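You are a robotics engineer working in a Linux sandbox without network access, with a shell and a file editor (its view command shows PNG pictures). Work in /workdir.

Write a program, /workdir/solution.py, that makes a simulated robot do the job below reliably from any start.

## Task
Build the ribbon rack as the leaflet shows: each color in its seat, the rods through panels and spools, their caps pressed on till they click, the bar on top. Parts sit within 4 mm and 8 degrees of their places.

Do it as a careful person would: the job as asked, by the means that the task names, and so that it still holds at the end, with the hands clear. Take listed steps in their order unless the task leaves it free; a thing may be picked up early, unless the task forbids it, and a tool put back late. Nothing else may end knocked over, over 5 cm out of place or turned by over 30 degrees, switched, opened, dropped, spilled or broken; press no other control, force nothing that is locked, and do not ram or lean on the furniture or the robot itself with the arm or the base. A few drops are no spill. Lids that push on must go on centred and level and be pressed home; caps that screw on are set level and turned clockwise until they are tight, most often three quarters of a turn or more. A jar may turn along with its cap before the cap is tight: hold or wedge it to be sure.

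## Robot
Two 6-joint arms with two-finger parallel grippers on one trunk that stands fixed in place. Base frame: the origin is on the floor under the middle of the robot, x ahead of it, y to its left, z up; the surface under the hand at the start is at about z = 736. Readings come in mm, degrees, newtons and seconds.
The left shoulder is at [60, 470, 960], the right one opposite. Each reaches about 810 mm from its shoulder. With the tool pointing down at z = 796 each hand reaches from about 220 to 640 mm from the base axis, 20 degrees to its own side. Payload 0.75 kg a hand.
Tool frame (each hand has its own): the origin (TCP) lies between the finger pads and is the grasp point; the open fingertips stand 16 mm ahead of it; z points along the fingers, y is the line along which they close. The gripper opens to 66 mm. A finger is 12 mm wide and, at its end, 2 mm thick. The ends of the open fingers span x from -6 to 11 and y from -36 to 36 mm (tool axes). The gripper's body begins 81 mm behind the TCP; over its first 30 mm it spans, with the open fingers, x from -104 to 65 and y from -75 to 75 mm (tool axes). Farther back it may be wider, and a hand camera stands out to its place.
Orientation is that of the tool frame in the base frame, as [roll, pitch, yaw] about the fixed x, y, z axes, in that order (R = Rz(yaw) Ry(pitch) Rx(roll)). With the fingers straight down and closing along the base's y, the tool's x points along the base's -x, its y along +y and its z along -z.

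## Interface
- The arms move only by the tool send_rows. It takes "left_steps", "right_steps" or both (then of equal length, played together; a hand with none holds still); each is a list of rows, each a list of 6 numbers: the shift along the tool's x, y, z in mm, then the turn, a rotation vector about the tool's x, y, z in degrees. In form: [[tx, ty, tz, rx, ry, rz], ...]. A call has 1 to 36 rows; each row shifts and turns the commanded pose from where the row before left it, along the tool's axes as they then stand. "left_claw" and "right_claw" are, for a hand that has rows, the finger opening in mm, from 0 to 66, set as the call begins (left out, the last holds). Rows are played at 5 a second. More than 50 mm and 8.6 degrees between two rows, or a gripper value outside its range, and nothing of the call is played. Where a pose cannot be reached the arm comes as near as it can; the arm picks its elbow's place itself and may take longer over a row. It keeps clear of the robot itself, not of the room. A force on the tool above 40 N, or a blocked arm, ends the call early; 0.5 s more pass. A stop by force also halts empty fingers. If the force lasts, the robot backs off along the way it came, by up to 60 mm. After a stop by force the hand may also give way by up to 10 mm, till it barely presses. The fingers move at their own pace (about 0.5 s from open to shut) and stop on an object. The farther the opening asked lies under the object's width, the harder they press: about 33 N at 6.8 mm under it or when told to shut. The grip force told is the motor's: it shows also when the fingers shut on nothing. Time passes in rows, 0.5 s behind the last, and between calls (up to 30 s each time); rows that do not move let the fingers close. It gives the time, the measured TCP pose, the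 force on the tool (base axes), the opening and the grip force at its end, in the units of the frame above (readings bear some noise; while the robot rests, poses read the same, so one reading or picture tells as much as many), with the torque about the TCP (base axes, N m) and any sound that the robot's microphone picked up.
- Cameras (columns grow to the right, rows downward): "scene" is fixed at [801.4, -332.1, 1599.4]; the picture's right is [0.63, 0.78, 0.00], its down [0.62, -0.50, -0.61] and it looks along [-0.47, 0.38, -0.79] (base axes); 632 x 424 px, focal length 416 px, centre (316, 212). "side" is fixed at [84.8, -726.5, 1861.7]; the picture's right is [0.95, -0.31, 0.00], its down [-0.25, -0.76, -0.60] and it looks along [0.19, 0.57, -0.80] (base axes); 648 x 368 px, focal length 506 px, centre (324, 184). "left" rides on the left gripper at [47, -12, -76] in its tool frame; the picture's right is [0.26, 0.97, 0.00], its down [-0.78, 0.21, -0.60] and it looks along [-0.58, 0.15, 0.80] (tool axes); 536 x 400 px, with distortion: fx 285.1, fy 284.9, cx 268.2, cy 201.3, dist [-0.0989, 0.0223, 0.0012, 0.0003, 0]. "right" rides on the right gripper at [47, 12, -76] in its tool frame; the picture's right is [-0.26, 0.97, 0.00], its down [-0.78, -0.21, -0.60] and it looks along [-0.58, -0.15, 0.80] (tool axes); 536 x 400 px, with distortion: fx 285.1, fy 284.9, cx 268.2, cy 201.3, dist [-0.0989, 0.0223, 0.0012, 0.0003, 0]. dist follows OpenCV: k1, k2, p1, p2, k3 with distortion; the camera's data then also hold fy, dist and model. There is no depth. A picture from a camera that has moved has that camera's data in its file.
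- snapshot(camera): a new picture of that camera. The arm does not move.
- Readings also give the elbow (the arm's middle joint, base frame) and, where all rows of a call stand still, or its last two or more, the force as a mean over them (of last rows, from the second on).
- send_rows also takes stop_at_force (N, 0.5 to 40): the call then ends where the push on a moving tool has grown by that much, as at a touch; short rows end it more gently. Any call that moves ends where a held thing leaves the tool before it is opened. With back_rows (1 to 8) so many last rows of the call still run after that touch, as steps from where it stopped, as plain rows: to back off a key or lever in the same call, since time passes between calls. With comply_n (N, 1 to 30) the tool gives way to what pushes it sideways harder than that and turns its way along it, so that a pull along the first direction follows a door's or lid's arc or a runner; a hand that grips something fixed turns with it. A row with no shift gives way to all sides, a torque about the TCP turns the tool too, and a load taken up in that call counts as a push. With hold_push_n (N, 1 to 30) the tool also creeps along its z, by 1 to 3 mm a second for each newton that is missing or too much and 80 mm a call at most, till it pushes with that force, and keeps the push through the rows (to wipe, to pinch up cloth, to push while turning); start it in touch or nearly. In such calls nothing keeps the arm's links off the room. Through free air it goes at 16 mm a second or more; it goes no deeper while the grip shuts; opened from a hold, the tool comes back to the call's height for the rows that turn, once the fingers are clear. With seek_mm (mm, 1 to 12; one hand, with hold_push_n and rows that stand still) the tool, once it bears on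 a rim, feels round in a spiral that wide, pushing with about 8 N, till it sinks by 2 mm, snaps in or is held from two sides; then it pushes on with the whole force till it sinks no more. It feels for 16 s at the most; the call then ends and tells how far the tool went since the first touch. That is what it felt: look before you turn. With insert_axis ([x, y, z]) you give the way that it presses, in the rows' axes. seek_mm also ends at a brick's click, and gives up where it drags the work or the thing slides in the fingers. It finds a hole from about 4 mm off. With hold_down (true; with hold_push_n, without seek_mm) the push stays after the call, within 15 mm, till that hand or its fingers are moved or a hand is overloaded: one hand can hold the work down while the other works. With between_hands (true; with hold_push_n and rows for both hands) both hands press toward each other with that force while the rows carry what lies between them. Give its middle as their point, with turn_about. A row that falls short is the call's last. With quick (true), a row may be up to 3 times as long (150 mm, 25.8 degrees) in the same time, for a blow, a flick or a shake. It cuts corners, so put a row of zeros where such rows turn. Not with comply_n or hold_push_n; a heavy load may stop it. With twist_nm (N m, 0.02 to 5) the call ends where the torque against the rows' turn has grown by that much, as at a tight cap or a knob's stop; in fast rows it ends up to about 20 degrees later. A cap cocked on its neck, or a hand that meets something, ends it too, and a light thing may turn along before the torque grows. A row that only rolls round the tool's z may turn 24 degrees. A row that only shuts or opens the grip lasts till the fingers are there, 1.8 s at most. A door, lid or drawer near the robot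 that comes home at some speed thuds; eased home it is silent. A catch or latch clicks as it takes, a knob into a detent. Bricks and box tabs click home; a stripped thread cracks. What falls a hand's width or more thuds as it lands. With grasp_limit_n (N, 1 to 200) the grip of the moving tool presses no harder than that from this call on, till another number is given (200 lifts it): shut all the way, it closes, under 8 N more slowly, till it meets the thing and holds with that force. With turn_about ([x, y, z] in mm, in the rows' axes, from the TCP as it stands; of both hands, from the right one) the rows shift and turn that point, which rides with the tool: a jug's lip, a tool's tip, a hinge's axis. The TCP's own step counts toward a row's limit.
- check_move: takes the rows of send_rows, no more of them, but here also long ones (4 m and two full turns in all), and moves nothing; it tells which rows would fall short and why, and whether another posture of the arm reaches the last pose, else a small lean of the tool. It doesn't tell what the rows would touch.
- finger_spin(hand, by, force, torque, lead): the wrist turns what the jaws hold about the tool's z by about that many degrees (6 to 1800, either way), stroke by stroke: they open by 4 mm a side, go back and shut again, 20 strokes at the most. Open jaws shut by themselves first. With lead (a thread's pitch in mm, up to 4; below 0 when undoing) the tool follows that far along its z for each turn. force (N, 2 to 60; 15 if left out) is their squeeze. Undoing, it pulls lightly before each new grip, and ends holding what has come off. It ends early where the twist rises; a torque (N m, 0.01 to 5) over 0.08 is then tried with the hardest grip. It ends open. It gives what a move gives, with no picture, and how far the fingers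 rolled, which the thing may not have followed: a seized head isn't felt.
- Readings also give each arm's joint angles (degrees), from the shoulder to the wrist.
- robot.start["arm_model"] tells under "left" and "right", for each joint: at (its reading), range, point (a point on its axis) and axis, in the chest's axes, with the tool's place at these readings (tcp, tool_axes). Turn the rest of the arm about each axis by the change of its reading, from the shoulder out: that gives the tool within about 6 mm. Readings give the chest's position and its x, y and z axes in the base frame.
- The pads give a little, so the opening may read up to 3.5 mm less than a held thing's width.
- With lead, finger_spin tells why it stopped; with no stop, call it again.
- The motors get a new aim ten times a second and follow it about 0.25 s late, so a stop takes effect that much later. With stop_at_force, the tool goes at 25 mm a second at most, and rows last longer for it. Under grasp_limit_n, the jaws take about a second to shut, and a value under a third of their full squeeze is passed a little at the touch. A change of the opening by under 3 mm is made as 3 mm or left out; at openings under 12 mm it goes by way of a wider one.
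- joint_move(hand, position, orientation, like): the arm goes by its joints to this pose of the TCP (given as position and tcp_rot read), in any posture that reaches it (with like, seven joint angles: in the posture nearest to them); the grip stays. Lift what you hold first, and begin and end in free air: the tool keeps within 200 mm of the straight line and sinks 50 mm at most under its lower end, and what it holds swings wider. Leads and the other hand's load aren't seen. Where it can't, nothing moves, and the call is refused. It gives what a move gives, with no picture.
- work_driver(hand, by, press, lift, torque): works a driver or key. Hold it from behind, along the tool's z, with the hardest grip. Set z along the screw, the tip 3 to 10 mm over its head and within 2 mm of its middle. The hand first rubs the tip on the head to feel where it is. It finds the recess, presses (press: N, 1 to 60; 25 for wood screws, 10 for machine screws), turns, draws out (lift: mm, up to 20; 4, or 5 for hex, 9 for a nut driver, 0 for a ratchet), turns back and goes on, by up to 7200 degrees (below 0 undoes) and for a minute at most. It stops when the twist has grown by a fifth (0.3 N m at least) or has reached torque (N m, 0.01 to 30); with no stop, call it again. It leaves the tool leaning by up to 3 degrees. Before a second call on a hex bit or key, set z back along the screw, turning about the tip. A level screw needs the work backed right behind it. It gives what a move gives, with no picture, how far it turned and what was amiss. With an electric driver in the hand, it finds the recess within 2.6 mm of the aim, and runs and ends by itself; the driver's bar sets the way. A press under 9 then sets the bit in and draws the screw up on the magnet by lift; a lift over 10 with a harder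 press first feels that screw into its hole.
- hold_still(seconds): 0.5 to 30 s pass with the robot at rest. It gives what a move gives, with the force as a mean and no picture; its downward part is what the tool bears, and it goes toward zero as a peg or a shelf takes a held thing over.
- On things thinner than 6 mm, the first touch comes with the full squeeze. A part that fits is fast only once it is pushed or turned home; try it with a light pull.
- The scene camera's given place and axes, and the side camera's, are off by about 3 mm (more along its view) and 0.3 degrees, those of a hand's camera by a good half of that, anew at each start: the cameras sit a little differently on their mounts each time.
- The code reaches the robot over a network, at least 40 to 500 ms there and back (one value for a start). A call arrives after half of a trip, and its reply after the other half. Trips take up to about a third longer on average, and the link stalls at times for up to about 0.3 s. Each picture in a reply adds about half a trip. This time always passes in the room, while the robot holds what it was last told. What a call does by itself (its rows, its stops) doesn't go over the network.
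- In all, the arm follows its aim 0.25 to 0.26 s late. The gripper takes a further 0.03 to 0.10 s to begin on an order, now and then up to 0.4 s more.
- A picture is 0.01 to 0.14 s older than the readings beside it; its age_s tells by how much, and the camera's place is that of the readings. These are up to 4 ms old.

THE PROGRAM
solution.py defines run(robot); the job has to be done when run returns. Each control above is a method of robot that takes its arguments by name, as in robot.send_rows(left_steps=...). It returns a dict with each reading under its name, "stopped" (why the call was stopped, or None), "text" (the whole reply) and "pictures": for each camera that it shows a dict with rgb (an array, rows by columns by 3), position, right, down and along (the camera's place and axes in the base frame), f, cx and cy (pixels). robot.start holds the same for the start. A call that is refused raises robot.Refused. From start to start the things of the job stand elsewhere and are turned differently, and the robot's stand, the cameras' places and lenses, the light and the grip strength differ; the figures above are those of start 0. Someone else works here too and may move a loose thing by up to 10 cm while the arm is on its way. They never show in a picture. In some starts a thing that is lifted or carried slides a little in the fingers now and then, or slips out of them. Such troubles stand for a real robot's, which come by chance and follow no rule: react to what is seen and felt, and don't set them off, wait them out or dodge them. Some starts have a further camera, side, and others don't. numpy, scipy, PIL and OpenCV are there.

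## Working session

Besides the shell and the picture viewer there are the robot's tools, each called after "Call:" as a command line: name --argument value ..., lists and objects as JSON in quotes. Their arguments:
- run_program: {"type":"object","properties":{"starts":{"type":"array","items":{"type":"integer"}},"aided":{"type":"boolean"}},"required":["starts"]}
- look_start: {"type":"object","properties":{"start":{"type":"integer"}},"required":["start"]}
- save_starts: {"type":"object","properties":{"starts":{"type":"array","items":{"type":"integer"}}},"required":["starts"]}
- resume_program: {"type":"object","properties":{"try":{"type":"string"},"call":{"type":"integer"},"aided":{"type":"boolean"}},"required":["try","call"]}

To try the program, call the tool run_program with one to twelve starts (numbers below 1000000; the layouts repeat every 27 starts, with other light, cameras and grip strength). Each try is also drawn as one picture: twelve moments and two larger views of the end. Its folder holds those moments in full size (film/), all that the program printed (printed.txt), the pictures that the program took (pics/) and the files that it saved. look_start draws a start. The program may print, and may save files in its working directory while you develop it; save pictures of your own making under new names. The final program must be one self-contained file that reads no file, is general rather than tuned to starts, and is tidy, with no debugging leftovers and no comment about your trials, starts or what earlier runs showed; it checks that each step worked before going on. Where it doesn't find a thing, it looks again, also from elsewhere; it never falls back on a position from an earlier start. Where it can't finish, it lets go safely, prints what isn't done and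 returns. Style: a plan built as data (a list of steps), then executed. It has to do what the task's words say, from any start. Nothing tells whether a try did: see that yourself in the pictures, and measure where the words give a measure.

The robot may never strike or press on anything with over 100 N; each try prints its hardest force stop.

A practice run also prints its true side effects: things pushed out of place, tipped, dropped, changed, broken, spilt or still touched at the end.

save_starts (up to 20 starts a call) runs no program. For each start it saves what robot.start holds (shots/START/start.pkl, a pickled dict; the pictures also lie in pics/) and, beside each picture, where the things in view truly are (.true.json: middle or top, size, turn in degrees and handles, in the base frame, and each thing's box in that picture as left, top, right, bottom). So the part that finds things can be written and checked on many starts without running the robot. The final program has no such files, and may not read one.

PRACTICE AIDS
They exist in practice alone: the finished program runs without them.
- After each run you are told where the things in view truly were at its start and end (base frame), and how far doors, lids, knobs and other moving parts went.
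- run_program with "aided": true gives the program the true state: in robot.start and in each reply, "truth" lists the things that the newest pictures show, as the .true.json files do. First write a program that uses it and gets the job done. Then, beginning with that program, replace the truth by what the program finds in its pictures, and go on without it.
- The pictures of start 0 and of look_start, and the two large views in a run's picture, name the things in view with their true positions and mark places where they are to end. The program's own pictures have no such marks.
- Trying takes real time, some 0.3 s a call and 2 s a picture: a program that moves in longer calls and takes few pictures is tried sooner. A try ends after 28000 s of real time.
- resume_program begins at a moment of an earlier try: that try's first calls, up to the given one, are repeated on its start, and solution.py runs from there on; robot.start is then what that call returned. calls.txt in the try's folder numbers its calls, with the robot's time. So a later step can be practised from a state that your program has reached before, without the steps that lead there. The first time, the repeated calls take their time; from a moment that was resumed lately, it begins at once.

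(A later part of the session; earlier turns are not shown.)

```bash
cd /workdir/dev && cat src/40_kin.py src/50_world.py src/60_sight.py
```

```text
# ---------------------------------------------------------------------------------------------------
# Kinematics

SIDE = dict(left=-1, right=1)
SHOULDER = dict(left=np.array([60, 470, 960.0]), right=np.array([60, -470, 960.0]))
LINKS = ((0, 0, 0), (0, 0, 0), (59.55, 0, 300), (0, 0, 200), (0, 0, 100), (0, 0, 199.75))
MASSES = ((1, 0.8, (20, 0, 200)), (2, 0.32, (0, 0, 100)), (3, 0.41, (0, 0, 50)), (4, 0.12, (0, 0, 45)),
          (5, 0.55, (-5, 0, -95)))  # link, kg, middle


def link_frames(hand, joints):
    """The frames of the six links (the last is the tool's) and the joints' axes, in the base frame."""
    pose, frames, axes = shift(*SHOULDER[hand]), [], []
    for link, axis, angle in zip(LINKS, (SIDE[hand] * Z, Y, Y, SIDE[hand] * Z, Y, SIDE[hand] * Z), joints):
        pose = pose @ shift(*link) @ turn(axis, angle)
        frames.append(pose)
        axes.append(pose[:3, :3] @ axis)
    return np.array(frames), np.array(axes)


def tool_pose(hand, joints):
    return link_frames(hand, joints)[0][-1]


def joint_twists(hand, joints):
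    """The motion in the base frame that a small turn of each joint makes, one column a joint."""
    frames, axes = link_frames(hand, joints)
    return np.c_[np.cross(frames[:, :3, 3], axes), axes].T


def gravity_torques(hand, joints):
    """What the arm's own weight does to each joint, in N m."""
    frames, axes = link_frames(hand, joints)
    torques = np.zeros(6)
    for link, mass, middle in MASSES:
        levers = apply(frames[link], middle) - frames[:link + 1, :3, 3]
        torques[:link + 1] += np.sum(axes[:link + 1] * np.cross(levers, -9.81e-3 * mass * Z), 1)
    return torques


def joints_for(hand, poses):
    """Joint angles for one tool pose or a stack of them. Out of reach, the elbow comes out stretched."""
    wrist = poses[..., :3, 3] - LINKS[5][2] * poses[..., :3, 2] - SHOULDER[hand]
    swing, out = np.arctan2(wrist[..., 1], wrist[..., 0]), np.hypot(wrist[..., 0], wrist[..., 1])
    upper, fore, crank = np.linalg.norm(LINKS[2]), LINKS[3][2] + LINKS[4][2], np.arctan2(LINKS[2][0], LINKS[2][2])
    bend = np.arccos(np.clip((np.sum(wrist ** 2, -1) - upper ** 2 - fore ** 2) / (2 * upper * fore), -1, 1))
    lift = np.arctan2(out, wrist[..., 2]) - np.arctan2(fore * np.sin(bend), upper + fore * np.cos(bend))
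    forearm = Rotation.from_euler("ZY", np.stack([swing, lift + bend], -1).reshape(-1, 2)).as_matrix()
    rest = np.swapaxes(forearm.reshape(poses[..., :3, :3].shape), -1, -2) @ poses[..., :3, :3]
    return np.stack([SIDE[hand] * swing, lift - crank, bend + crank,
                     SIDE[hand] * np.arctan2(rest[..., 1, 2], rest[..., 0, 2]),
                     np.arccos(np.clip(rest[..., 2, 2], -1, 1)),
                     SIDE[hand] * np.arctan2(rest[..., 2, 1], -rest[..., 2, 0])], -1)


# ---------------------------------------------------------------------------------------------------
# What is known about the room

def play(mm, degrees):
    """Spreads of a pose along and about its three axes, each given as one number or as three."""
    return np.r_[np.ones(3) * mm, np.ones(3) * DEG * degrees]


CAMERAS = ("left", "right", "scene", "side")
TABLE_HEIGHT = 740.0
ARM_ERROR = np.array([1.3, 1.3, 1.3, 3.5, 3, 3.5, 0.15, 0.2]) * DEG  # joints' zeros; sag per N m of two joints
SEATED = play(0.4, 0.6)
HAND_SLACK, HAND_RATTLE = play(1.2, 0.35), play(0.35, 0.12)


class World:
    """A tree of frames with one Kalman filter over all of them and over the errors of both arms."""

    def __init__(self):
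        names = ["table", *HANDS, *(f"{camera} camera" for camera in CAMERAS), *SHAPES]
        self.slot = {name: np.arange(6) + 6 * number for number, name in enumerate(names)}
        self.arm_slot = {hand: np.arange(8) + 6 * len(names) + 8 * number for number, hand in enumerate(HANDS)}
        self.covariance = np.diag(np.r_[np.zeros(6 * len(names)), ARM_ERROR, ARM_ERROR] ** 2)
        self.arm_error = {hand: np.zeros(8) for hand in HANDS}
        self.parent, self.local, self.joints, self.opening = {}, {}, {}, {}
        self.put("table", None, shift(z=TABLE_HEIGHT), play((0, 0, 10), 0))
        for hand in HANDS:
            self.put(hand, None, np.eye(4), HAND_SLACK)
        for holder, parts in PACKING.items():
            for part, pose in parts.items():
                self.put(part, holder, pose, SEATED)

    def copy(self):
        return copy.deepcopy(self)

    def become(self, other):
        vars(self).update(vars(other.copy()))

    def put(self, name, parent, local, spread):
        """Places a frame anew, forgetting what was known about it."""
        self.parent[name], self.local[name] = parent, local
        self.covariance[self.slot[name]] = self.covariance[:, self.slot[name]] = 0
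        self.loosen(name, spread)

    def forget(self, name):
        self.parent.pop(name, None)

    def swap(self, one, another):
        """Lets two parts of the same shape trade their names."""
        for table in (self.slot, self.parent, self.local):
            table[one], table[another] = table[another], table[one]

    def loosen(self, name, spread, about=np.eye(4)):
        """Allows for a motion of that spread, in the axes of a pose that is given in the frame."""
        root = adjoint(about) * spread
        self.covariance[np.ix_(self.slot[name], self.slot[name])] += root @ root.T

    def lineage(self, name):
        """The frame and those that carry it; empty if its place is not known."""
        line = []
        while name in self.parent:
            line.append(name)
            name = self.parent[name]
        return line if name is None else []

    def things(self, within=None):
        """The things whose place is known, or those of them that a frame carries (itself included)."""
        return [name for name in SHAPES if (within or name) in self.lineage(name)]

    def shape(self, name):
        return finger_shape(round(self.opening[name], 1)) if name in HANDS else SHAPES[name]

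    def _error_terms(self, hand, joints):
        return np.c_[np.eye(6), np.diag(gravity_torques(hand, joints))[:, 1:3]]

    def true_joints(self, hand, readings):
        return readings + self._error_terms(hand, readings) @ self.arm_error[hand]

    def readings_for(self, hand, pose):
        """The joint readings at which the tool truly has that pose."""
        true = joints_for(hand, pose @ inverse(self.local[hand]))
        readings = true.copy()
        for _ in range(2):
            readings += true - self.true_joints(hand, readings)
        return readings

    def pose(self, name, seen_from=None):
        pose = np.eye(4)
        for frame in self.lineage(name):
            pose = self.local[frame] @ pose
            if frame in HANDS:
                pose = tool_pose(frame, self.true_joints(frame, self.joints[frame])) @ pose
        return inverse(self.pose(seen_from)) @ pose if seen_from else pose

    def slopes(self, name):
        """How the frame moves in the base frame with each of the filter's unknowns."""
        slopes = np.zeros((6, len(self.covariance)))
        for frame in self.lineage(name):
            slopes[:, self.slot[frame]] = adjoint(self.pose(frame))
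            if frame in HANDS:
                twists = joint_twists(frame, self.true_joints(frame, self.joints[frame]))
                slopes[:, self.arm_slot[frame]] = twists @ self._error_terms(frame, self.joints[frame])
        return slopes

    def _relative_slopes(self, name, other):
        return adjoint(inverse(self.pose(name))) @ (self.slopes(name) - self.slopes(other))

    def doubt(self, name, other):
        """The spread in mm of a frame's place as seen from another."""
        slopes = self._relative_slopes(name, other)[:3]
        return np.sqrt(np.trace(slopes @ self.covariance @ slopes.T))

    def _redefine(self, name, rows):
        change = np.eye(len(self.covariance))
        change[self.slot[name]] = rows
        self.covariance = change @ self.covariance @ change.T

    def hand_over(self, name, parent, symmetry=np.eye(4)):
        """From now on the thing moves with that parent. Its frame may be turned by one of its symmetries."""
        self._redefine(name, adjoint(inverse(symmetry)) @ self._relative_slopes(name, parent))
        self.local[name] = self.pose(name, parent) @ symmetry
        self.parent[name] = parent

    def read_arm(self, hand, joints, opening):
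        """Takes new readings. The farther the arm went, the less of the hand's known slack still holds."""
        way = np.linalg.norm(joints - self.joints.get(hand, joints))
        self.joints[hand], self.opening[hand] = joints, opening
        if way > 0.25 * DEG:
            kept = np.exp(-way / (60 * DEG))
            self._redefine(hand, kept * np.eye(len(self.covariance))[self.slot[hand]])
            self.local[hand] = from_step(kept * step_between(np.eye(4), self.local[hand]))
            self.loosen(hand, np.sqrt((1 - kept ** 2) * HAND_SLACK ** 2 + HAND_RATTLE ** 2))

    def correct(self, step):
        for name in self.local:
            self.local[name] = self.local[name] @ from_step(step[self.slot[name]])
        for hand in HANDS:
            self.arm_error[hand] = self.arm_error[hand] + step[self.arm_slot[hand]]

    def modes(self, slopes):
        """Independent changes of the unknowns, each of one spread, that span what those slopes can show."""
        values, vectors = np.linalg.eigh(slopes @ self.covariance @ slopes.T)
        shown = values > 1e-5
        return self.covariance @ slopes.T @ vectors[:, shown] / np.sqrt(values[shown])

    def learn(self, modes, information):
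        eye = np.eye(len(information))
        self.covariance = self.covariance - modes @ (eye - np.linalg.inv(eye + information)) @ modes.T

    def tie(self, name, other, pose, spread):
        """Takes in that the frame has that pose in the other one, to within that spread."""
        slopes = self._relative_slopes(name, other) / spread[:, None]
        modes = self.modes(slopes)
        pull = slopes @ modes
        miss = step_between(self.pose(name, other), pose) / spread
        self.correct(modes @ np.linalg.solve(np.eye(modes.shape[1]) + pull.T @ pull, pull.T @ miss))
        self.learn(modes, pull.T @ pull)


# ---------------------------------------------------------------------------------------------------
# Seeing

WORK_AREA = np.array([[170, -750], [760, 1000]])
TONES = np.array([[1, 1, 1], [1, 0, -1], [-1, 2, -1]]) / [[3], [2], [4]]  # brightness and two kinds of hue


def in_work_area(points):
    return np.all((points[..., :2] > WORK_AREA[0]) & (points[..., :2] < WORK_AREA[1]), -1)


def grid(low, high, step):
    return np.stack(np.meshgrid(np.arange(low[0], high[0], step), np.arange(low[1], high[1], step)), -1)


TABLE_SPOTS = np.insert(grid(*WORK_AREA, 10).reshape(-1, 2), 2, 0, axis=1)


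def spots_under(name, pose):
    """Which of TABLE_SPOTS lie under a thing in that pose on the table, or next to it."""
    corners, spots = SHAPES[name].corners[:, :2], apply(inverse(pose), TABLE_SPOTS)[:, :2]
    return np.all((spots > corners.min(0) - 10) & (spots < corners.max(0) + 10), 1)


def fair_shares(stuffs):
    """Weights for samples that give small patches of a colour a say."""
    weights = np.bincount(stuffs)[stuffs] ** -0.5
    return weights / weights.sum()


def surface_samples(pieces, random):
    """Points, normals and stuffs on (shape, pose) pieces that stand on the table, and on the table round them."""
    corners = np.vstack([apply(pose, shape.corners) for shape, pose in pieces])
    middle, size = (corners.min(0) + corners.max(0)) / 2, np.linalg.norm(np.ptp(corners, axis=0)) / 2 + 20
    rays = unit(np.insert(grid((-size, -size), (size, size), 2.5), 2, 3000, axis=-1))
    flat, found = rays.reshape(-1, 3), []
    for slant, side in ((45, 45), (45, 135), (45, 225), (45, 315), (0, 0)):
        eye = shift(*middle) @ turn(Z, side * DEG) @ turn(X, np.pi - slant * DEG) @ shift(z=-3000)
        depth, owner, stuff, normal = cast([(shape, inverse(eye) @ pose) for shape, pose in pieces], flat)
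        depth[owner < 0] = eye[2, 3] / flat[owner < 0, 2]
        samples = np.c_[apply(eye, flat * depth[:, None]), normal @ eye[:3, :3].T + np.outer(owner < 0, Z), stuff]
        found.append(samples[(owner >= 0) & np.isin(stuff, PAINTED)])
    away = cv2.distanceTransform((owner < 0).reshape(rays.shape[:2]).astype(np.uint8), cv2.DIST_L2, 3).ravel()
    found, around = np.vstack(found), samples[(away > 2) & (away < 6)]
    chosen = np.vstack([random.choice(found, 130, p=fair_shares(found[:, 6].astype(int))), random.choice(around, 50)])
    return chosen[:, :3], chosen[:, 3:6], chosen[:, 6].astype(int)


class Sight:
    """Compares one picture with a world, and corrects the world by it."""

    def __init__(self, camera, picture):
        self.frame, self.picture = f"{camera} camera", picture
        self.random = np.random.default_rng(0)
        self.likeness = None

    def _scene(self, world):
        names = [*HANDS, *world.things()]
        to_camera = inverse(world.pose(self.frame))
        return names, [(world.shape(name), to_camera @ world.pose(name)) for name in names]

    def _outline(self, world, wanted):
        """The outline of the wanted things, which of them each point belongs to, and the points' weights."""
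        names, scene = self._scene(world)
        numbers = [names.index(name) for name in wanted]
        outline = Outline(self.picture, scene, numbers, spacing=3)
        member = np.argmax(outline.owner[:, None] == numbers, 1)
        weight = np.where(outline.bold, 0.15, 0.05)
        return outline, member, weight / np.maximum(1, np.bincount(member, weight, len(wanted)) / 25)[member]

    def _window(self, world, names, margin=0):
        """The corners of the part of the picture that those things lie in."""
        pixels = np.vstack([self.picture.project(apply(world.pose(name, self.frame), world.shape(name).corners))
                            for name in names])
        return np.clip([pixels.min(0) - margin, pixels.max(0) + margin], 0, self.picture.size - 1)

    def fit(self, world, wanted):
        """Lays the wanted things' outlines on the picture's edges."""
        wanted = [name for name in wanted if np.ptp(self._window(world, [name]), axis=0).min() > 2]
        if not wanted:
            return
        own = world.slopes(self.frame)
        to_camera = adjoint(inverse(world.pose(self.frame)))
        motions = np.array([to_camera @ (world.slopes(name) - own) for name in wanted])
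        modes = world.modes(np.vstack(motions * np.repeat([1, 100], 3)[:, None]))
        motions, step, information = motions @ modes, np.zeros(modes.shape[1]), None
        for attempt in range(4):
            outline, member, weight = self._outline(world, wanted)
            if len(member) < 12:
                break
            slopes = np.einsum("ni,nij->nj", outline.slopes(), motions[member])
            spread = np.percentile(np.linalg.norm(slopes, axis=1), 80) if attempt == 0 else 1.5
            offsets, worth = outline.search(int(np.clip(3 * spread, 5, 60)))
            offsets += (slopes @ step)[:, None]
            if spread > 2:
                better, information, _ = best_step(slopes, offsets, worth, weight, self.random)
            else:
                better, information, _ = settle(slopes, offsets, worth, weight, step, spread + 0.5)
            world.correct(modes @ (better - step))
            moved, step = np.abs(slopes @ (better - step)).max(), better
            if moved < 1.5:
                break
        if information is not None:
            world.learn(modes, information)

    def edge_match(self, world, wanted):
        """How much of the things' outer outline the picture bears out (0 to 1), and how much is in view."""
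        outline, _, weight = self._outline(world, wanted)
        if not outline.outer.any():
            return 0.0, 0.0
        offsets, worth = outline.search(4)
        matched = np.sum(worth * np.exp(-0.5 * (offsets / 1.1) ** 2), 1) / np.where(outline.bold, 0.7, 0.4)
        return np.average(np.minimum(matched, 1), weights=weight * outline.outer), outline.share_in_view

    def _on_level(self, world, pixels, height):
        """Where rays through the pixels meet the level of that height, in the table's frame."""
        eye = world.pose(self.frame, "table")
        rays = self.picture.rays(pixels) @ eye[:3, :3].T
        return eye[:3, 3] + rays * (eye[2, 3] - height) / np.maximum(-rays[..., 2:], 1e-3)

    def _light(self, world):
        """The colour that the table would have at each pixel, shadows included."""
        pixels = grid((4, 4), self.picture.size, 8)
        owner = cast(self._scene(world)[1], self.picture.rays(pixels.reshape(-1, 2)))[1].reshape(pixels.shape[:2])
        beside = cv2.dilate((owner >= len(HANDS)).astype(np.uint8), np.ones((7, 7))) > 0
        region = (beside if beside.sum() > 300 else in_work_area(self._on_level(world, pixels, 0))) & (owner < 0)
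        seen = self.picture.colours(pixels) + 1
        sample = seen[region | ~region.any()]
        usual = np.median(sample[sample[:, 2] >= 0.65 * np.percentile(sample[:, 2], 90)], 0)
        shade = np.log(seen / usual)
        grey = np.all(np.abs(shade @ TONES.T + (0.25, 0, 0)) < (0.5, 0.1, 0.05), 2) & (owner < 0)
        sums = cv2.GaussianBlur(np.insert(shade, 3, 1, axis=2) * grey[..., None], (0, 0), 4)
        return usual * np.exp(cv2.resize(sums[..., :3] / (sums[..., 3:] + 0.05), self.picture.size.tolist()))

    def _likeness(self, world):
        """For each stuff, a map from 0 to 1 of how much each pixel looks like it."""
        if self.likeness is None:
            relative = self.picture.rgb / self._light(world)
            tones = (np.log(relative * TABLE_LEVEL + DARK_LEVEL) @ TONES.T).astype(np.float32)
            costs = []
            for stuff, tone in zip(STUFFS, LOG_COLOURS @ TONES.T):
                hue = np.linalg.norm(tone[1:])
                spread = np.array([0.25 if stuff == "table" else 0.4, 0.04 + 0.22 * hue, 0.025 + 0.08 * hue])
                costs.append((tones - tone.astype(np.float32)) ** 2 @ (0.5 / spread ** 2) + np.log(spread.prod()))
            self.likeness = np.exp(np.minimum(np.min(costs, 0), -1.0) - costs).astype(np.float32)
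            pale = [STUFFS.index(stuff) for stuff in ("table", "paper", "white")]
            self.likeness[pale[:2]] = np.maximum(self.likeness[pale[:2]], 0.9 * self.likeness[pale].max(0))
        return self.likeness

    def colour_match(self, world, wanted):
        """How well the things' colours are where they should be, and how bare the table is round them (0 to 1)."""
        names, scene = self._scene(world)
        low, high = self._window(world, wanted, margin=10).astype(int)
        stride = 1 + int(np.sqrt(np.prod(high - low)) / 70)
        pixels = grid(low, high + 1, stride)
        _, owner, stuff, _ = cast(scene, self.picture.rays(pixels.reshape(-1, 2)))
        likeness = self._likeness(world)[stuff, pixels[..., 1].ravel(), pixels[..., 0].ravel()]
        own = np.isin(owner, [names.index(name) for name in wanted])
        away = cv2.distanceTransform((~own).reshape(pixels.shape[:2]).astype(np.uint8), cv2.DIST_L2, 3).ravel()
        own &= np.isin(stuff, PAINTED)
        around = (owner < 0) & (away > 2.5 / stride) & (away < 6 / stride + 1)
        return (likeness[own] @ fair_shares(stuff[own]) if own.any() else 0.0,
                likeness[around].mean() if around.any() else 1.0)

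    def bareness(self, world):
        """For each of TABLE_SPOTS: above 0 if it looks like the bare table, below 0 if not, 0 if it is out of sight."""
        pixels = self.picture.project(apply(world.pose("table", self.frame), TABLE_SPOTS))
        nearest = np.clip(pixels + 0.5, 0, self.picture.size - 1).astype(int)
        in_sight = self.picture.shows(pixels) & (cast(self._scene(world)[1], self.picture.rays(nearest))[1] < 0)
        return in_sight * (cv2.blur(self._likeness(world)[TABLE], (3, 3))[nearest[:, 1], nearest[:, 0]] - 0.6)

    def likely_places(self, world, pieces):
        """Up to three poses on the table at which pieces that are not yet in the world may stand."""
        points, normals, stuffs = surface_samples(pieces, self.random)
        inside = stuffs != TABLE
        pixels = grid((0, 0), self.picture.size, 3)
        taken = cast(self._scene(world)[1], self.picture.rays(pixels.reshape(-1, 2)))[1].reshape(pixels.shape[:2]) >= 0
        likeness, eye = self._likeness(world), world.pose(self.frame, "table")

        def scores(places):
            turns = Rotation.from_rotvec(places[:, 2:] * Z).as_matrix().transpose(0, 2, 1)
            at = points @ turns + (places * (1, 1, 0))[:, None]
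            facing = np.maximum(np.sum(normals @ turns * unit(eye[:3, 3] - at[:, :1]), -1), 1e-3)
            seen = self.picture.project(apply(inverse(eye), at))
            column, row = np.clip(seen + 0.5, 0, self.picture.size - 1).astype(int).transpose(2, 0, 1)
            good = np.where(self.picture.shows(seen) & ~taken[row // 3, column // 3],
                            likeness[stuffs, row, column], np.where(inside, 0.2, 0.7))
            return (np.average(good[:, inside], 1, facing[:, inside]) * (0.1 + 0.9 * good[:, ~inside].mean(1) ** 2)
                    * in_work_area(places))

        def turned_round(places):
            across = points[:, 0].min() + points[:, 0].max()
            return places + np.c_[across * np.cos(places[:, 2]), across * np.sin(places[:, 2]), [np.pi] * len(places)]

        seeds = []
        for sample in np.flatnonzero(inside)[:24]:
            spots = self._on_level(world, pixels, points[sample, 2])
            worth = likeness[stuffs[sample], ::3, ::3] ** 2 * (in_work_area(spots) & ~taken) + 1e-9
            spots = self.random.choice(spots.reshape(-1, 3), 300, p=worth.ravel() / worth.sum())
            turns = Rotation.from_rotvec(self.random.uniform(-np.pi, np.pi, (300, 1)) * Z)
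            seeds.append(np.c_[(spots - turns.apply(points[sample]))[:, :2], turns.as_rotvec()[:, 2]])
        places, lever = np.vstack(seeds), np.array([1, 1, np.abs(points[:, :2]).max()])
        values = scores(places)
        for count, scatter in ((400, 14), (300, 10), (200, 8), (100, 6), (100, 4), (60, 3)):
            places = places[np.argsort(-values)[:count]]
            places[count // 2:] = turned_round(places[:count // 2])
            tries = places + np.insert(self.random.normal(0, scatter, (9, count, 3)), 0, 0, axis=0) / lever
            tried = scores(tries.reshape(-1, 3)).reshape(10, count)
            places, values = tries[tried.argmax(0), np.arange(count)], tried.max(0)
        best = []
        while len(best) < 3 and values.max() > 0.15:
            place = places[values.argmax()]
            best.append(shift(*place[:2]) @ turn(Z, place[2]))
            values[(np.linalg.norm((places - place)[:, :2], axis=1) < 35) & (np.cos(places[:, 2] - place[2]) > 0.8)] = 0
        return best

    def guesses(self, world, name, restings, homes):
        """Copies of the world that have the thing somewhere on the table, or in one of its (holder, pose) homes."""
        for resting in restings:
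            pieces = [(SHAPES[name], resting)] + [(SHAPES[part], resting @ world.local[part])
                                                  for part in SHAPES if world.parent.get(part) == name]
            for place in self.likely_places(world, pieces):
                guess = world.copy()
                guess.put(name, "table", place @ resting, play(0, 0))
                guess.loosen(name, play((80, 80, 0), (0, 0, 20)), inverse(resting))
                guess.tie(name, self.frame, guess.pose(name, self.frame), play(12, 8))
                yield guess
        for (holder, pose), spread in itertools.product(homes, (SEATED, play(4, 6))):
            if world.lineage(holder):
                guess = world.copy()
                guess.put(name, holder, pose, free_play(name, spread))
                yield guess

    def judge(self, guess, name):
        """Fits a thing in a guessed world, and tells how well the picture bears it out (0 to 1)."""
        self.fit(guess, guess.things(name))
        edges, in_view = self.edge_match(guess, guess.things(name))
        colours, bare = self.colour_match(guess, guess.things(name))
        return edges * colours * (bare ** 2 * in_view if guess.parent[name] == "table" else min(1, 3 * in_view))
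```

```bash
cd /workdir/dev && cat src/70_drive.py src/72_reach.py src/75_body.py src/80_moves.py
```

```text
# ---------------------------------------------------------------------------------------------------
# Driving the soft joints

GIVE = np.array([0.68, 0.25, 0.25, 1.1, 0.5, 3.0]) * DEG  # per N m
SAG = np.array([0, 0.17, 0.15, 1.4, 0.85, 0]) * DEG  # per N m of the arm's own weight
FRICTION = np.array([0.28, 0.34, 0.43, 0.13, 0.12, 0.3]) * DEG  # lead that a joint needs to move
FRICTION_BY_LOAD = np.array([0, 0.06, 0, 0, 0, 0]) * DEG
LEAST_TURN = np.array([0.05, 0.04, 0.05, 0.1, 0.08, 0.15]) * DEG
AIM_SCATTER = play(0.4, 0.12)  # by which the robot misses a commanded pose, anew with each move
ROW_SHIFT, ROW_TURN, MOST_ROWS = 48.0, 8.3 * DEG, 36
STILL = [0.0] * 6


class Drive:
    """Turns wanted joint readings into rows, and learns by how much a command has to lead each joint."""

    def __init__(self, hand, joints):
        self.hand = hand
        self.leads = np.zeros(12)  # further leads: to one side, and to the side that a joint moves to
        self.covariance = np.diag(np.repeat([0.12 * DEG, 0.08 * DEG], 6) ** 2)
        self.lose_track(joints)

    def _command_for(self, joints, torques=0.0):
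        weight = gravity_torques(self.hand, joints)
        friction = FRICTION + FRICTION_BY_LOAD * np.abs(weight) + self.leads[6:]
        return tool_pose(self.hand, joints - SAG * weight + self.leads[:6] + self.way * friction + GIVE * torques)

    def lose_track(self, joints):
        """The robot has set the commanded pose itself, so it can only be guessed."""
        self.way, self.aim, self.turned_at = np.zeros(6), joints, joints
        self.command, self.exact = self._command_for(joints), False

    def rows(self, start, path, torques=0.0):
        """Rows along a path of joint readings. The first one only takes up the joints' friction."""
        torques = np.broadcast_to(torques, (len(path) + 1, 6))
        ahead = path[min(1, len(path) - 1)] - start
        self.way = np.where(np.abs(ahead) > LEAST_TURN, 0.75 * np.sign(ahead), 0.4 * np.sign(self.way))
        self.aim = self.turned_at = start
        rows = self._rows_to(self._command_for(start, torques[0]))
        for joints, load in zip(path, torques[1:]):
            side = np.sign(joints - self.aim)
            way = np.where(np.abs(joints - self.aim) > LEAST_TURN, side, self.way)
            self.turned_at = np.where(way == self.way, self.turned_at, self.aim)
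            self.way, self.aim = way, np.where(way == side, joints, self.aim)
            rows += self._rows_to(self._command_for(self.aim, load))
        return rows

    def _rows_to(self, pose):
        distance, angle = gap_between(self.command, pose)
        rows = []
        for left in range(int(max(distance / ROW_SHIFT, angle / ROW_TURN)) + 1, 0, -1):
            step = step_between(self.command, pose) / left
            rows.append(np.r_[step[:3].round(1), (step[3:] / DEG).round(2)].tolist())
            self.command = self.command @ from_step(rows[-1] * play(1, 1))
        return rows

    def learn(self, start, reached):
        """After a move through free air: corrects the leads by how far the driven joints fell short."""
        drift = min(1, 0.015 + np.linalg.norm(reached - start) / (60 * DEG))
        self.covariance += np.diag(np.repeat([0.15 * DEG, 0.05 * DEG], 6) ** 2) * drift
        root = np.linalg.pinv(joint_twists(self.hand, reached)) @ adjoint(tool_pose(self.hand, reached)) * AIM_SCATTER
        scatter = np.sum(root ** 2, 1)
        sticking = 2 * scatter ** 2 / (scatter + (self.aim - self.turned_at) ** 2)
        noise = root @ root.T + np.diag(sticking + (0.04 * DEG) ** 2)
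        driven = np.abs(self.way) == 1
        slopes = np.c_[np.eye(6), np.diag(self.way)][driven]
        spread = self.covariance @ slopes.T
        gain = spread @ np.linalg.inv(slopes @ spread + noise[np.ix_(driven, driven)])
        self.leads = np.clip(self.leads + gain @ (self.aim - reached)[driven], -0.3 * DEG, 0.3 * DEG)
        self.covariance -= gain @ spread.T


def paced(hand, waypoints, pace):
    """Joint angles along the waypoints, about pace mm apart, and closer together toward both ends."""
    poses = [tool_pose(hand, joints) for joints in waypoints]
    gaps = np.array([gap_between(a, b) for a, b in zip(poses, poses[1:])])
    lengths = np.c_[gaps * (1, 260), 200 * np.abs(np.diff(waypoints, axis=0))].max(1)
    marks = np.r_[0, np.cumsum(lengths / pace + 1e-9)]
    count = int(marks[-1] + min(2.5, marks[-1])) + 1
    strides = np.minimum(np.minimum(np.arange(1, count + 1) / 2, np.arange(count, 0, -1) ** 1.5 / 8), 1)
    at = np.cumsum(strides) * marks[-1] / strides.sum()
    return np.stack([np.interp(at, marks, angles) for angles in np.transpose(waypoints)], 1)


# ---------------------------------------------------------------------------------------------------
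# What a hand can reach, and how

JOINT_RANGE = np.array([[-120, -60, 22, -165, 9, -166], [120, 66, 170, 165, 120, 166]]) * DEG
EASY_MARGIN = np.array([10, 8, 38, 40, 22, 25]) * DEG
PLATFORM = Shape([box((-200, 185), (-620, 620), (865, 915), "bulk")])
HAND_BULK = Shape([box((-14, 16), (-35, 35), (-20, 16), "bulk"), box((-32, 33), (-55, 55), (-72, -20), "bulk"),
                   box((-104, 65), (-75, 75), (-135, -72), "bulk"), box((-45, 40), (-40, 40), (-240, -135), "bulk")])
FOREARM_BULK = Shape([box((-40, 40), (-40, 40), (-40, 300), "bulk")])


def hand_balls(opening):
    """Spheres (x, y, z, radius) round the gripper, in the tool's axes; roomier away from the fingertips."""
    finger = [(0, 0.5, 16, 0), (9, 0.5, 16, 0), (-2, 5, 3, 4), (9, 5, 3, 4), (-5, 10, -12, 7), (8, 10, -12, 7),
              (-11, 13, -27, 11), (12, 13, -27, 11), (-21, 15, -42, 14), (21, 15, -42, 14), (0, 18, -60, 26)]
    return np.array([(x, side * (opening / 2 + y), z, radius) for x, y, z, radius in finger for side in (-1, 1)]
                    + [(x, y, -85, 22) for x in (-10, 12) for y in (-62, -31, 0, 31, 62)]
                    + [(-12, 0, -120, 45), (-5, 0, -160, 48), (0, 0, -200, 55), (-78, 0, -108, 46), (50, 0, -82, 28)])


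def part_balls(shape, pose):
    """Points (as spheres without radius) that fill the box round a shape."""
    axes = [np.linspace(low, high, 2 + int((high - low) / 22)) for low, high in zip(shape.corners.min(0),
                                                                                    shape.corners.max(0))]
    return np.insert(apply(pose, list(itertools.product(*axes))), 3, 0, axis=1)


def clearance(tools, balls, obstacles, floor):
    """For each tool pose, how far (40 mm at most) its spheres stay from the table and from (shape, pose) things."""
    middles = balls[:, :3] @ tools[:, :3, :3].transpose(0, 2, 1) + tools[:, None, :3, 3]
    radii = np.broadcast_to(balls[:, 3], middles.shape[:2])
    gaps = np.minimum(middles[..., 2] - floor - radii, 40)
    for shape, pose in obstacles:
        local = apply(inverse(pose), middles)
        outside = np.maximum(0, np.maximum(shape.corners.min(0) - local, local - shape.corners.max(0)))
        rough = np.linalg.norm(outside, axis=-1)
        near = rough - radii < gaps
        if near.any():
            exact = np.min([(local[near] @ solid.normals.T - solid.offsets).max(1) for solid in shape.solids], 0)
            exact = np.where(rough[near] > 0, np.maximum(exact, rough[near]), exact)
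            gaps[near] = np.minimum(gaps[near], exact - radii[near])
    return gaps.min(1)


def strain(hand, tools):
    """A cost for coming near the joints' limits, a stretched elbow or a straight wrist; infinite beyond."""
    joints = joints_for(hand, tools)
    margin = np.minimum(joints - JOINT_RANGE[0], JOINT_RANGE[1] - joints) / EASY_MARGIN
    return np.where(margin.min(-1) < 0, np.inf, 4 * np.sum(np.maximum(0, 1 - margin) ** 2, -1)
                    + 0.06 * joints[..., 5] ** 2 + 0.1 * joints[..., 3] ** 2)


def grips(points, leans, best_lean, depth, across=0):
    """Tool poses on a part, each with its cost. The fingertips reach by depth past one of the points.

    The fingers close along y, turned about z by across. A positive lean lowers the camera's side.
    """
    choices = list(itertools.product(points, leans))
    return (np.array([shift(*point[:3]) @ turn(Z, across * DEG) @ turn(Y, np.pi - lean * DEG)
                      @ shift(-3, 0, depth - abs(lean) / 20 - 16) for point, lean in choices]),
            np.array([point[3] + ((lean - best_lean) / 55) ** 2 for point, lean in choices]))


SPINS = np.array([turn(X, angle * DEG) for angle in range(0, 360, 6)])
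ENDS = np.array([np.eye(4), turn(Z, np.pi)])
ROLLS = np.array([shift(y=6 * np.sign(angle)) @ turn(X, -angle * DEG) @ shift(y=-6 * np.sign(angle) - angle / 8)
                  for angle in range(-32, 33, 8)])  # by which slanting fingers roll the bar as they shut on it

# Per kind of part: its width between the fingers, the opening to approach it with, its symmetries and grips.
Handling = collections.namedtuple("Handling", "width opening symmetries grips grip_costs")
HANDLING = dict(
    spool=Handling(45, 64, (SPINS[:, None] @ ENDS).reshape(-1, 4, 4), *grips([(0, 0, 0, 0)], range(-54, 51, 8), -10, 8.5)),
    panel=Handling(10, 28, ENDS, *grips([(0, 0, 52, 0), (0, -26, 63, 0.5), (0, 26, 63, 0.5)],
                                        range(-64, 65, 8), 0, 12, across=90)),
    rod=Handling(22, 40, SPINS, *grips([(-10, 0, 0, 0)], range(18, 55, 4), 34, 8.5)),
    cap=Handling(21.6, 31, SPINS, *grips([(1.5, 0, 0, 0)], range(-46, 55, 4), 34, 4, across=180)),
    base=Handling(40.6, 54, ENDS, *grips([(0, y, PLATE_TOP + 7.3, 0) for y in (-ROW_Y, ROW_Y)], range(-6, 7, 6), 0, 4.5)),
    bar=Handling(12, 30, ENDS, *grips([(x, 0, 11, (x / 55) ** 2) for x in (-80, -46, -23, 0, 23, 46, 80)],
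                                      range(-64, 65, 8), 10, 5)))


def free_play(name, spread):
    """The spread without the turn about a round part's own axis, which neither shows nor matters."""
    return spread * (1, 1, 1, kind_of(name) not in ("spool", "rod", "cap"), 1, 1)


HELD_UP = 11.0  # how far short a hand never falls in free air
BASE_WEIGHT = 3.0  # the other parts are too light to matter


class Body:
    """The robot's arms and cameras, and the world that their readings keep up to date."""

    def __init__(self, robot):
        self.robot, self.world, self.clicked = robot, World(), False
        self.cameras = [camera for camera in CAMERAS if camera in robot.start["pictures"]]
        self.bareness = np.zeros(len(TABLE_SPOTS))  # above 0 where nothing unknown stands
        self._read(robot.start)
        self.drives = {hand: Drive(hand, self.world.joints[hand]) for hand in HANDS}
        for camera in self.cameras:
            sight = Sight(camera, Picture(robot.start["pictures"][camera]))
            if camera in HANDS:
                mount = inverse(self.world.pose(camera)) @ sight.picture.told_pose
                self.world.put(sight.frame, camera, mount, play((1.8, 1.8, 2.6), 0.2))
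                sight.fit(self.world, [camera])
            else:
                self.world.put(sight.frame, None, sight.picture.told_pose, play((3, 3, 6), 0.35))

    def _listen(self, reply):
        self.clicked |= any(sound in str(reply.get("heard")) for sound in ("snap", "click"))
        return reply

    def _read(self, reply):
        self.reply = self._listen(reply)
        for hand in HANDS:
            pose = shift(*reply[f"{hand}_position"])
            pose[:3, :3] = Rotation.from_euler("xyz", reply[f"{hand}_tcp_rot"], degrees=True).as_matrix()
            joints = np.delete(reply[f"{hand}_joint angles"], 2) * DEG
            slopes = (adjoint(inverse(pose)) @ joint_twists(hand, joints))[:3]
            joints += np.linalg.pinv(slopes) @ step_between(tool_pose(hand, joints), pose)[:3]
            self.world.read_arm(hand, joints, reply[f"{hand}_gripper_width"])

    def snapshot(self, camera):
        return Sight(camera, Picture(self._listen(self.robot.snapshot(camera=camera))["pictures"][camera]))

    def send(self, rows, **claws):
        """Plays the rows of one hand or of both."""
        count = max(map(len, rows.values()))
        for first in range(0, count, MOST_ROWS):
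            steps = {f"{hand}_steps": (own + [STILL] * (count - len(own)))[first:first + MOST_ROWS]
                     for hand, own in rows.items()}
            self._read(self.robot.send_rows(**steps, **{f"{hand}_claw": float(claws[hand]) for hand in claws}))
            if self.reply["stopped"] or "out of reach" in self.reply["text"]:
                for hand in rows:
                    self.drives[hand].lose_track(self.world.joints[hand])
                raise Trouble(f"a move was cut short: {self.reply['stopped'] or 'out of reach'}")

    def torques(self, hand, readings, force):
        """The joints' torques in N m by which the fingertips exert a force."""
        joints = self.world.true_joints(hand, readings)
        moment = np.cross(apply(tool_pose(hand, joints), 10 * Z), force)
        return joint_twists(hand, joints).T @ np.r_[force, moment] / 1000

    def follow(self, hand, waypoints, pace, claw=None, touching=False):
        """Moves through joint readings."""
        drive, start = self.drives[hand], self.world.joints[hand]
        path, load = paced(hand, [start, *waypoints], pace), BASE_WEIGHT * Z * ("base" in self.world.things(hand))
        self.send({hand: drive.rows(start, path, [self.torques(hand, joints, load) for joints in (start, *path)])},
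                  **({} if claw is None else {hand: claw}))
        began, aimed, ended = (tool_pose(hand, joints)[:3, 3]
                               for joints in (start, waypoints[-1], self.world.joints[hand]))
        if not touching and np.linalg.norm(aimed - ended) > HELD_UP:
            self.send({hand: drive.rows(self.world.joints[hand], [self.world.joints[hand]])})
            raise Trouble(f"something holds the {hand} hand up")
        if not touching or (np.linalg.norm(aimed - began) > 30 and (aimed - ended) @ unit(aimed - began) < 2):
            drive.learn(start, self.world.joints[hand])

    def set_claw(self, hand, opening):
        self.send({hand: [STILL] * 4}, **{hand: opening})

    def regain_track(self, hand):
        """In free air: sets the commanded pose to a known one, from which rows can be reckoned."""
        drive = self.drives[hand]
        if not drive.exact:
            angles = Rotation.from_matrix(drive.command[:3, :3]).as_euler("xyz", degrees=True)
            with contextlib.suppress(self.robot.Refused):
                self._read(self.robot.joint_move(hand=hand, position=drive.command[:3, 3].tolist(),
                                                 orientation=angles.tolist(), like=self.reply[f"{hand}_joint angles"]))
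                drive.exact = True


# ---------------------------------------------------------------------------------------------------
# Moving and looking

FAST, STEADY, SLOW = 32.0, 12.0, 4.0  # mm a row
HOVER, LIFT, STAND_OFF = 60.0, 45.0, 30.0  # before a part that is taken, over its holder, before its seat
RUN_UP, LEAST_RUN, WIDE_OPEN = 16.0, 0.4 * DEG, 66.0
WELL_MATCHED, UNMATCHED, CLEARLY_BETTER = 0.75, 0.22, 0.18
SLIDE, FAR_SLIDE = play((4, 0.5, 4), (3, 8, 3)), play((11, 0.3, 11), (1, 13, 1))  # between the fingers
Fit = collections.namedtuple("Fit", "match in_view world")
LOOKOUTS = [(280, 200, 20, -12), (280, 280, -40, -12), (280, 360, 0, -12), (300, 450, 50, -5), (340, 200, -30, 0),
            (400, 330, -35, 0), (330, 560, 30, -12), (440, 380, -15, -10)]  # x, y outward, turn outward, lean
PARKING = (300, 440, 0, 0)
SEARCH_ORDER = ["stand", "second tray", "base", "cradle", "first tray", "bar",
                *(part for parts in PACKING.values() for part in parts)]
CONVINCING = collections.defaultdict(lambda: 0.35, stand=0.5, base=0.55, cradle=0.5, bar=0.42)
RESTING = collections.defaultdict(
    lambda: [np.eye(4)],
    spool=[shift(z=23), shift(z=11.1) @ turn(Y, 90 * DEG)],
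    cap=[shift(z=11), shift(z=8.5) @ turn(Y, 90 * DEG), shift(z=8.5) @ turn(Y, -90 * DEG)],
    rod=[shift(z=11) @ turn(Y, 2.4 * DEG)],
    panel=[shift(z=TENON_LENGTH), shift(z=5) @ turn(Y, 90 * DEG)])


def lookout(hand, x, y, yaw, lean):
    return shift(x, -SIDE[hand] * y, 1060) @ turn(Z, -SIDE[hand] * yaw * DEG) @ turn(Y, np.pi - lean * DEG)


def other(hand):
    return HANDS[hand == "left"]


class Mover(Body):
    """Brings hands, and what they hold, to where they are wanted, by sight."""

    def room(self, hand, tools, balls, without=()):
        """How far spheres that ride on the tool stay from everything else, for each tool pose."""
        world = self.world
        obstacles = [(SHAPES[name], world.pose(name)) for name in world.things()
                     if not {hand, *without} & set(world.lineage(name))] + [(PLATFORM, np.eye(4))]
        if other(hand) not in without:
            obstacles += [(HAND_BULK, world.pose(other(hand))),
                          (FOREARM_BULK, link_frames(other(hand), world.joints[other(hand)])[0][2])]
        return clearance(tools, balls, obstacles, world.pose("table")[2, 3])

    def _line(self, hand, start, goal):
        step = step_between(start, goal)
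        count = 1 + int(np.linalg.norm(step[:3]) / 10)
        return [np.clip(self.world.readings_for(hand, start @ from_step(step * share)),
                        JOINT_RANGE[0] - 4 * DEG, JOINT_RANGE[1] + 4 * DEG) for share in np.arange(1, count + 1) / count]

    def slide(self, hand, goal, pace=STEADY, **how):
        """Moves the tool along a straight line."""
        self.follow(hand, self._line(hand, self.world.pose(hand), goal), pace, **how)

    def travel(self, hand, goal):
        """Swings the tool to a pose in free air, as high as it takes to pass over everything. Empty fingers open."""
        world, start = self.world, self.world.pose(hand)
        load = world.things(hand)
        balls = np.vstack([hand_balls(world.opening[hand] if load else WIDE_OPEN)]
                          + [part_balls(SHAPES[name], world.pose(name, hand)) for name in load])
        routes = []
        for height in world.pose("table")[2, 3] + np.arange(80 if load else 130, 330, 25):
            up, over = (shift(z=max(0, height - pose[2, 3])) @ pose for pose in (start, goal))
            rise, fall = self._line(hand, start, up), self._line(hand, over, over) + self._line(hand, over, goal)
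            swing = list(np.linspace(rise[-1], fall[0], 24))
            tools = np.array([tool_pose(hand, world.true_joints(hand, joints)) for joints in swing])
            routes.append((self.room(hand, tools, balls).min(), rise + swing + fall))
            if routes[-1][0] > 22:
                break
        self.regain_track(hand)
        for name in load:
            world.loosen(name, free_play(name, play(1, 1.5)))
        self.follow(hand, max(routes, key=lambda route: route[0])[1], FAST, None if load else WIDE_OPEN)

    def park(self, hand):
        if gap_between(self.world.pose(hand), lookout(hand, *PARKING))[0] > 50:
            self.travel(hand, lookout(hand, *PARKING))

    def approach(self, hand, goal, way, **how):
        """Comes to a tool pose from one side, by a run-up in which every joint turns and so takes up its friction."""
        end = self.world.readings_for(hand, goal)
        run = end - self.world.readings_for(hand, shift(*RUN_UP * way) @ goal)
        run = np.where(run < -LEAST_RUN / 5, -1, 1) * np.maximum(np.abs(run), LEAST_RUN)
        self.follow(hand, [end - run, end], STEADY, **how)

    def align(self, hand, goal, way, frame, points, tolerance):
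        """Approaches a tool pose till some points, given in a frame that rides on the tool, are where it wants them."""
        blocked = 0
        for attempt in range(6):
            self.approach(hand, goal, way)
            miss = apply(inverse(goal @ frame) @ self.world.pose(hand) @ frame, points) - points
            note("  align", np.abs(miss).max(0), miss.mean(0))
            if np.all(np.abs(miss) < np.multiply(tolerance, 1 + attempt / 5)):
                return
            blocked += np.abs(miss).max() > 4.5
            if blocked == 3:
                raise Trouble(f"something is in the {hand} hand's way")

    def tried_fit(self, sight, name, spread, about=np.eye(4), start=np.zeros(6)):
        """Fits a thing with all on it in a copy of the world, after a step and a loosening in the axes of a pose."""
        trial = self.world.copy()
        trial.local[name] = trial.local[name] @ about @ from_step(start) @ inverse(about)
        trial.loosen(name, spread, about)
        sight.fit(trial, trial.things(name))
        return Fit(*sight.edge_match(trial, trial.things(name)), trial)

    def insist(self, sight, name, small, large):
        """Fits a thing, allowing for a small motion or else for a large one. If neither will do, it is lost."""
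        best = near = self.tried_fit(sight, name, free_play(name, small))
        if near.match < WELL_MATCHED and near.in_view > 0.1:
            far = self.tried_fit(sight, name, free_play(name, large))
            best = far if far.match > max(near.match, UNMATCHED) + CLEARLY_BETTER else near
        note("   pursue", name, np.array([near.match, best.match]), best.in_view, step_between(self.world.pose(name, sight.frame), best.world.pose(name, sight.frame)) / play(1, 1))
        if best.match > UNMATCHED:
            self.world.become(best.world)
        elif best.in_view > 0.2:
            self.world.forget(name)
            raise Trouble(f"the {name} is not where it was")

    def fit_held(self, sight, name):
        """Fits a held part. The worse it matches, the farther it is sought along the fingers' faces."""
        pads = self.world.pose(self.world.parent[name], name) @ shift(z=10)
        best = near = self.tried_fit(sight, name, play(0.15, 0.2), pads)
        for number, spread in enumerate([SLIDE, FAR_SLIDE] + [SLIDE] * 20):
            if best.match > (WELL_MATCHED if number < 2 else UNMATCHED + CLEARLY_BETTER) or near.in_view < 0.1:
                break
            far = self.tried_fit(sight, name, spread, pads, sight.random.normal(0, FAR_SLIDE) * (number >= 2))
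            if far.match > max(best.match, max(near.match, UNMATCHED) + CLEARLY_BETTER):
                best = far
        note("   pursue", name, np.array([near.match, best.match, number]), best.in_view, step_between(self.world.pose(name, sight.frame), best.world.pose(name, sight.frame)) / play(1, 1))
        if best.match > UNMATCHED:
            self.world.become(best.world)

    def fit_tilt(self, sight, name):
        """Fits a held part anew, from many tilts about the line along which the fingers close."""
        pads, angles = self.world.pose(self.world.parent[name], name) @ shift(z=10), np.linspace(-12, 12, 21)
        fits = [self.tried_fit(sight, name, play(0.7, 0.7), pads, play(0, angle * Y)) for angle in angles]
        best = np.argmax([fit.match for fit in fits] - 0.004 * np.abs(angles))
        note("   tilt", np.array([fit.match for fit in fits]), step_between(self.world.local[name], fits[best].world.local[name]) / play(1, 1))
        self.world.become(fits[best].world)

    def look(self, hand, *focus):
        """Corrects the world by a hand's picture: first what the hand holds, then the focus, then the rest."""
        sight, world = self.snapshot(hand), self.world
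        main = dict.fromkeys(world.lineage(name)[-2] for name in (*world.things(hand), *focus) if name != "table")
        for name in main:
            if world.parent[name] in HANDS:
                self.fit_held(sight, name)
            else:
                self.insist(sight, name, play(0, 0), play((8, 8, 0), (0, 0, 5)) if name in PACKING else play(8, 15))
        sight.fit(world, [name for name in world.things() if world.lineage(name)[-2] not in main])
        return sight

    def jostle(self, name, mm):
        """Allows for a thing on the table having been pushed by about so much."""
        if name != "table":
            self.world.loosen(name, play((mm, mm, 0), (0, 0, 0.6 * mm)))

    def watch(self, hand, point):
        """Brings an empty hand to where its camera has a good view of a point. False if there is no such place."""
        views = np.array(list(itertools.product(range(-60, 61, 15), range(5, 56, 10), range(130, 260, 30))))
        tools = np.array([shift(*point) @ turn(Z, (90 * SIDE[hand] + side) * DEG) @ turn(Y, np.pi - lean * DEG)
                          @ shift(0.35 * distance, 0, -distance) for side, lean, distance in views])
        costs = strain(hand, tools) + np.sum(((views - (0, 35, 130)) / (50, 30, 100)) ** 2, 1)
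        costs[self.room(hand, tools, hand_balls(WIDE_OPEN)) < 35] = np.inf
        note("watch", views[costs.argmin()], costs.min())
        if np.isfinite(costs.min()):
            self.travel(hand, tools[costs.argmin()])
        return np.isfinite(costs.min())

    def search(self, names, if_seen=()):
        """Finds things on the table, looking from one lookout after the other."""
        world = self.world
        for number, place in enumerate(LOOKOUTS):
            for hand in HANDS:
                self.travel(hand, lookout(hand, *place))
            sights = [self.snapshot(camera) for camera in reversed(self.cameras)]
            for sight in sights:
                sight.fit(world, world.things())
            for name in (name for name in (*names, *if_seen) if not world.lineage(name)):
                homes = [(holder, parts[name]) for holder, parts in PACKING.items() if name in parts]
                homes += [("base", SEATS[name].pose)] if name in SEATS and name in world.local else []
                guesses = [(sight.judge(guess, name), guess, sight) for sight in sights
                           for guess in sight.guesses(world, name, RESTING[kind_of(name)], homes)]
                quality, guess, source = max(guesses, key=lambda guess: guess[0], default=(0, None, None))
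                note("search", name, number, np.round(sorted(g[0] for g in guesses)[::-1][:6], 2), source and source.frame)
                if quality > CONVINCING[kind_of(name)] * min(1, 1.2 - number / 12):
                    world.become(guess)
                    self.bareness[spots_under(name, world.pose(name, "table")) & (name in PACKING)] = np.inf
                    for sight in sights:
                        if sight is not source and sight.frame.split()[0] not in HANDS:
                            sight.fit(world, world.things(name))
            self.bareness += sum(sight.bareness(world) for sight in sights[-len(HANDS):])
            if all(world.lineage(name) for name in names) and (number >= 2 or not if_seen):
                return
        raise Trouble("cannot find the " + ", ".join(name for name in names if not world.lineage(name)))
```

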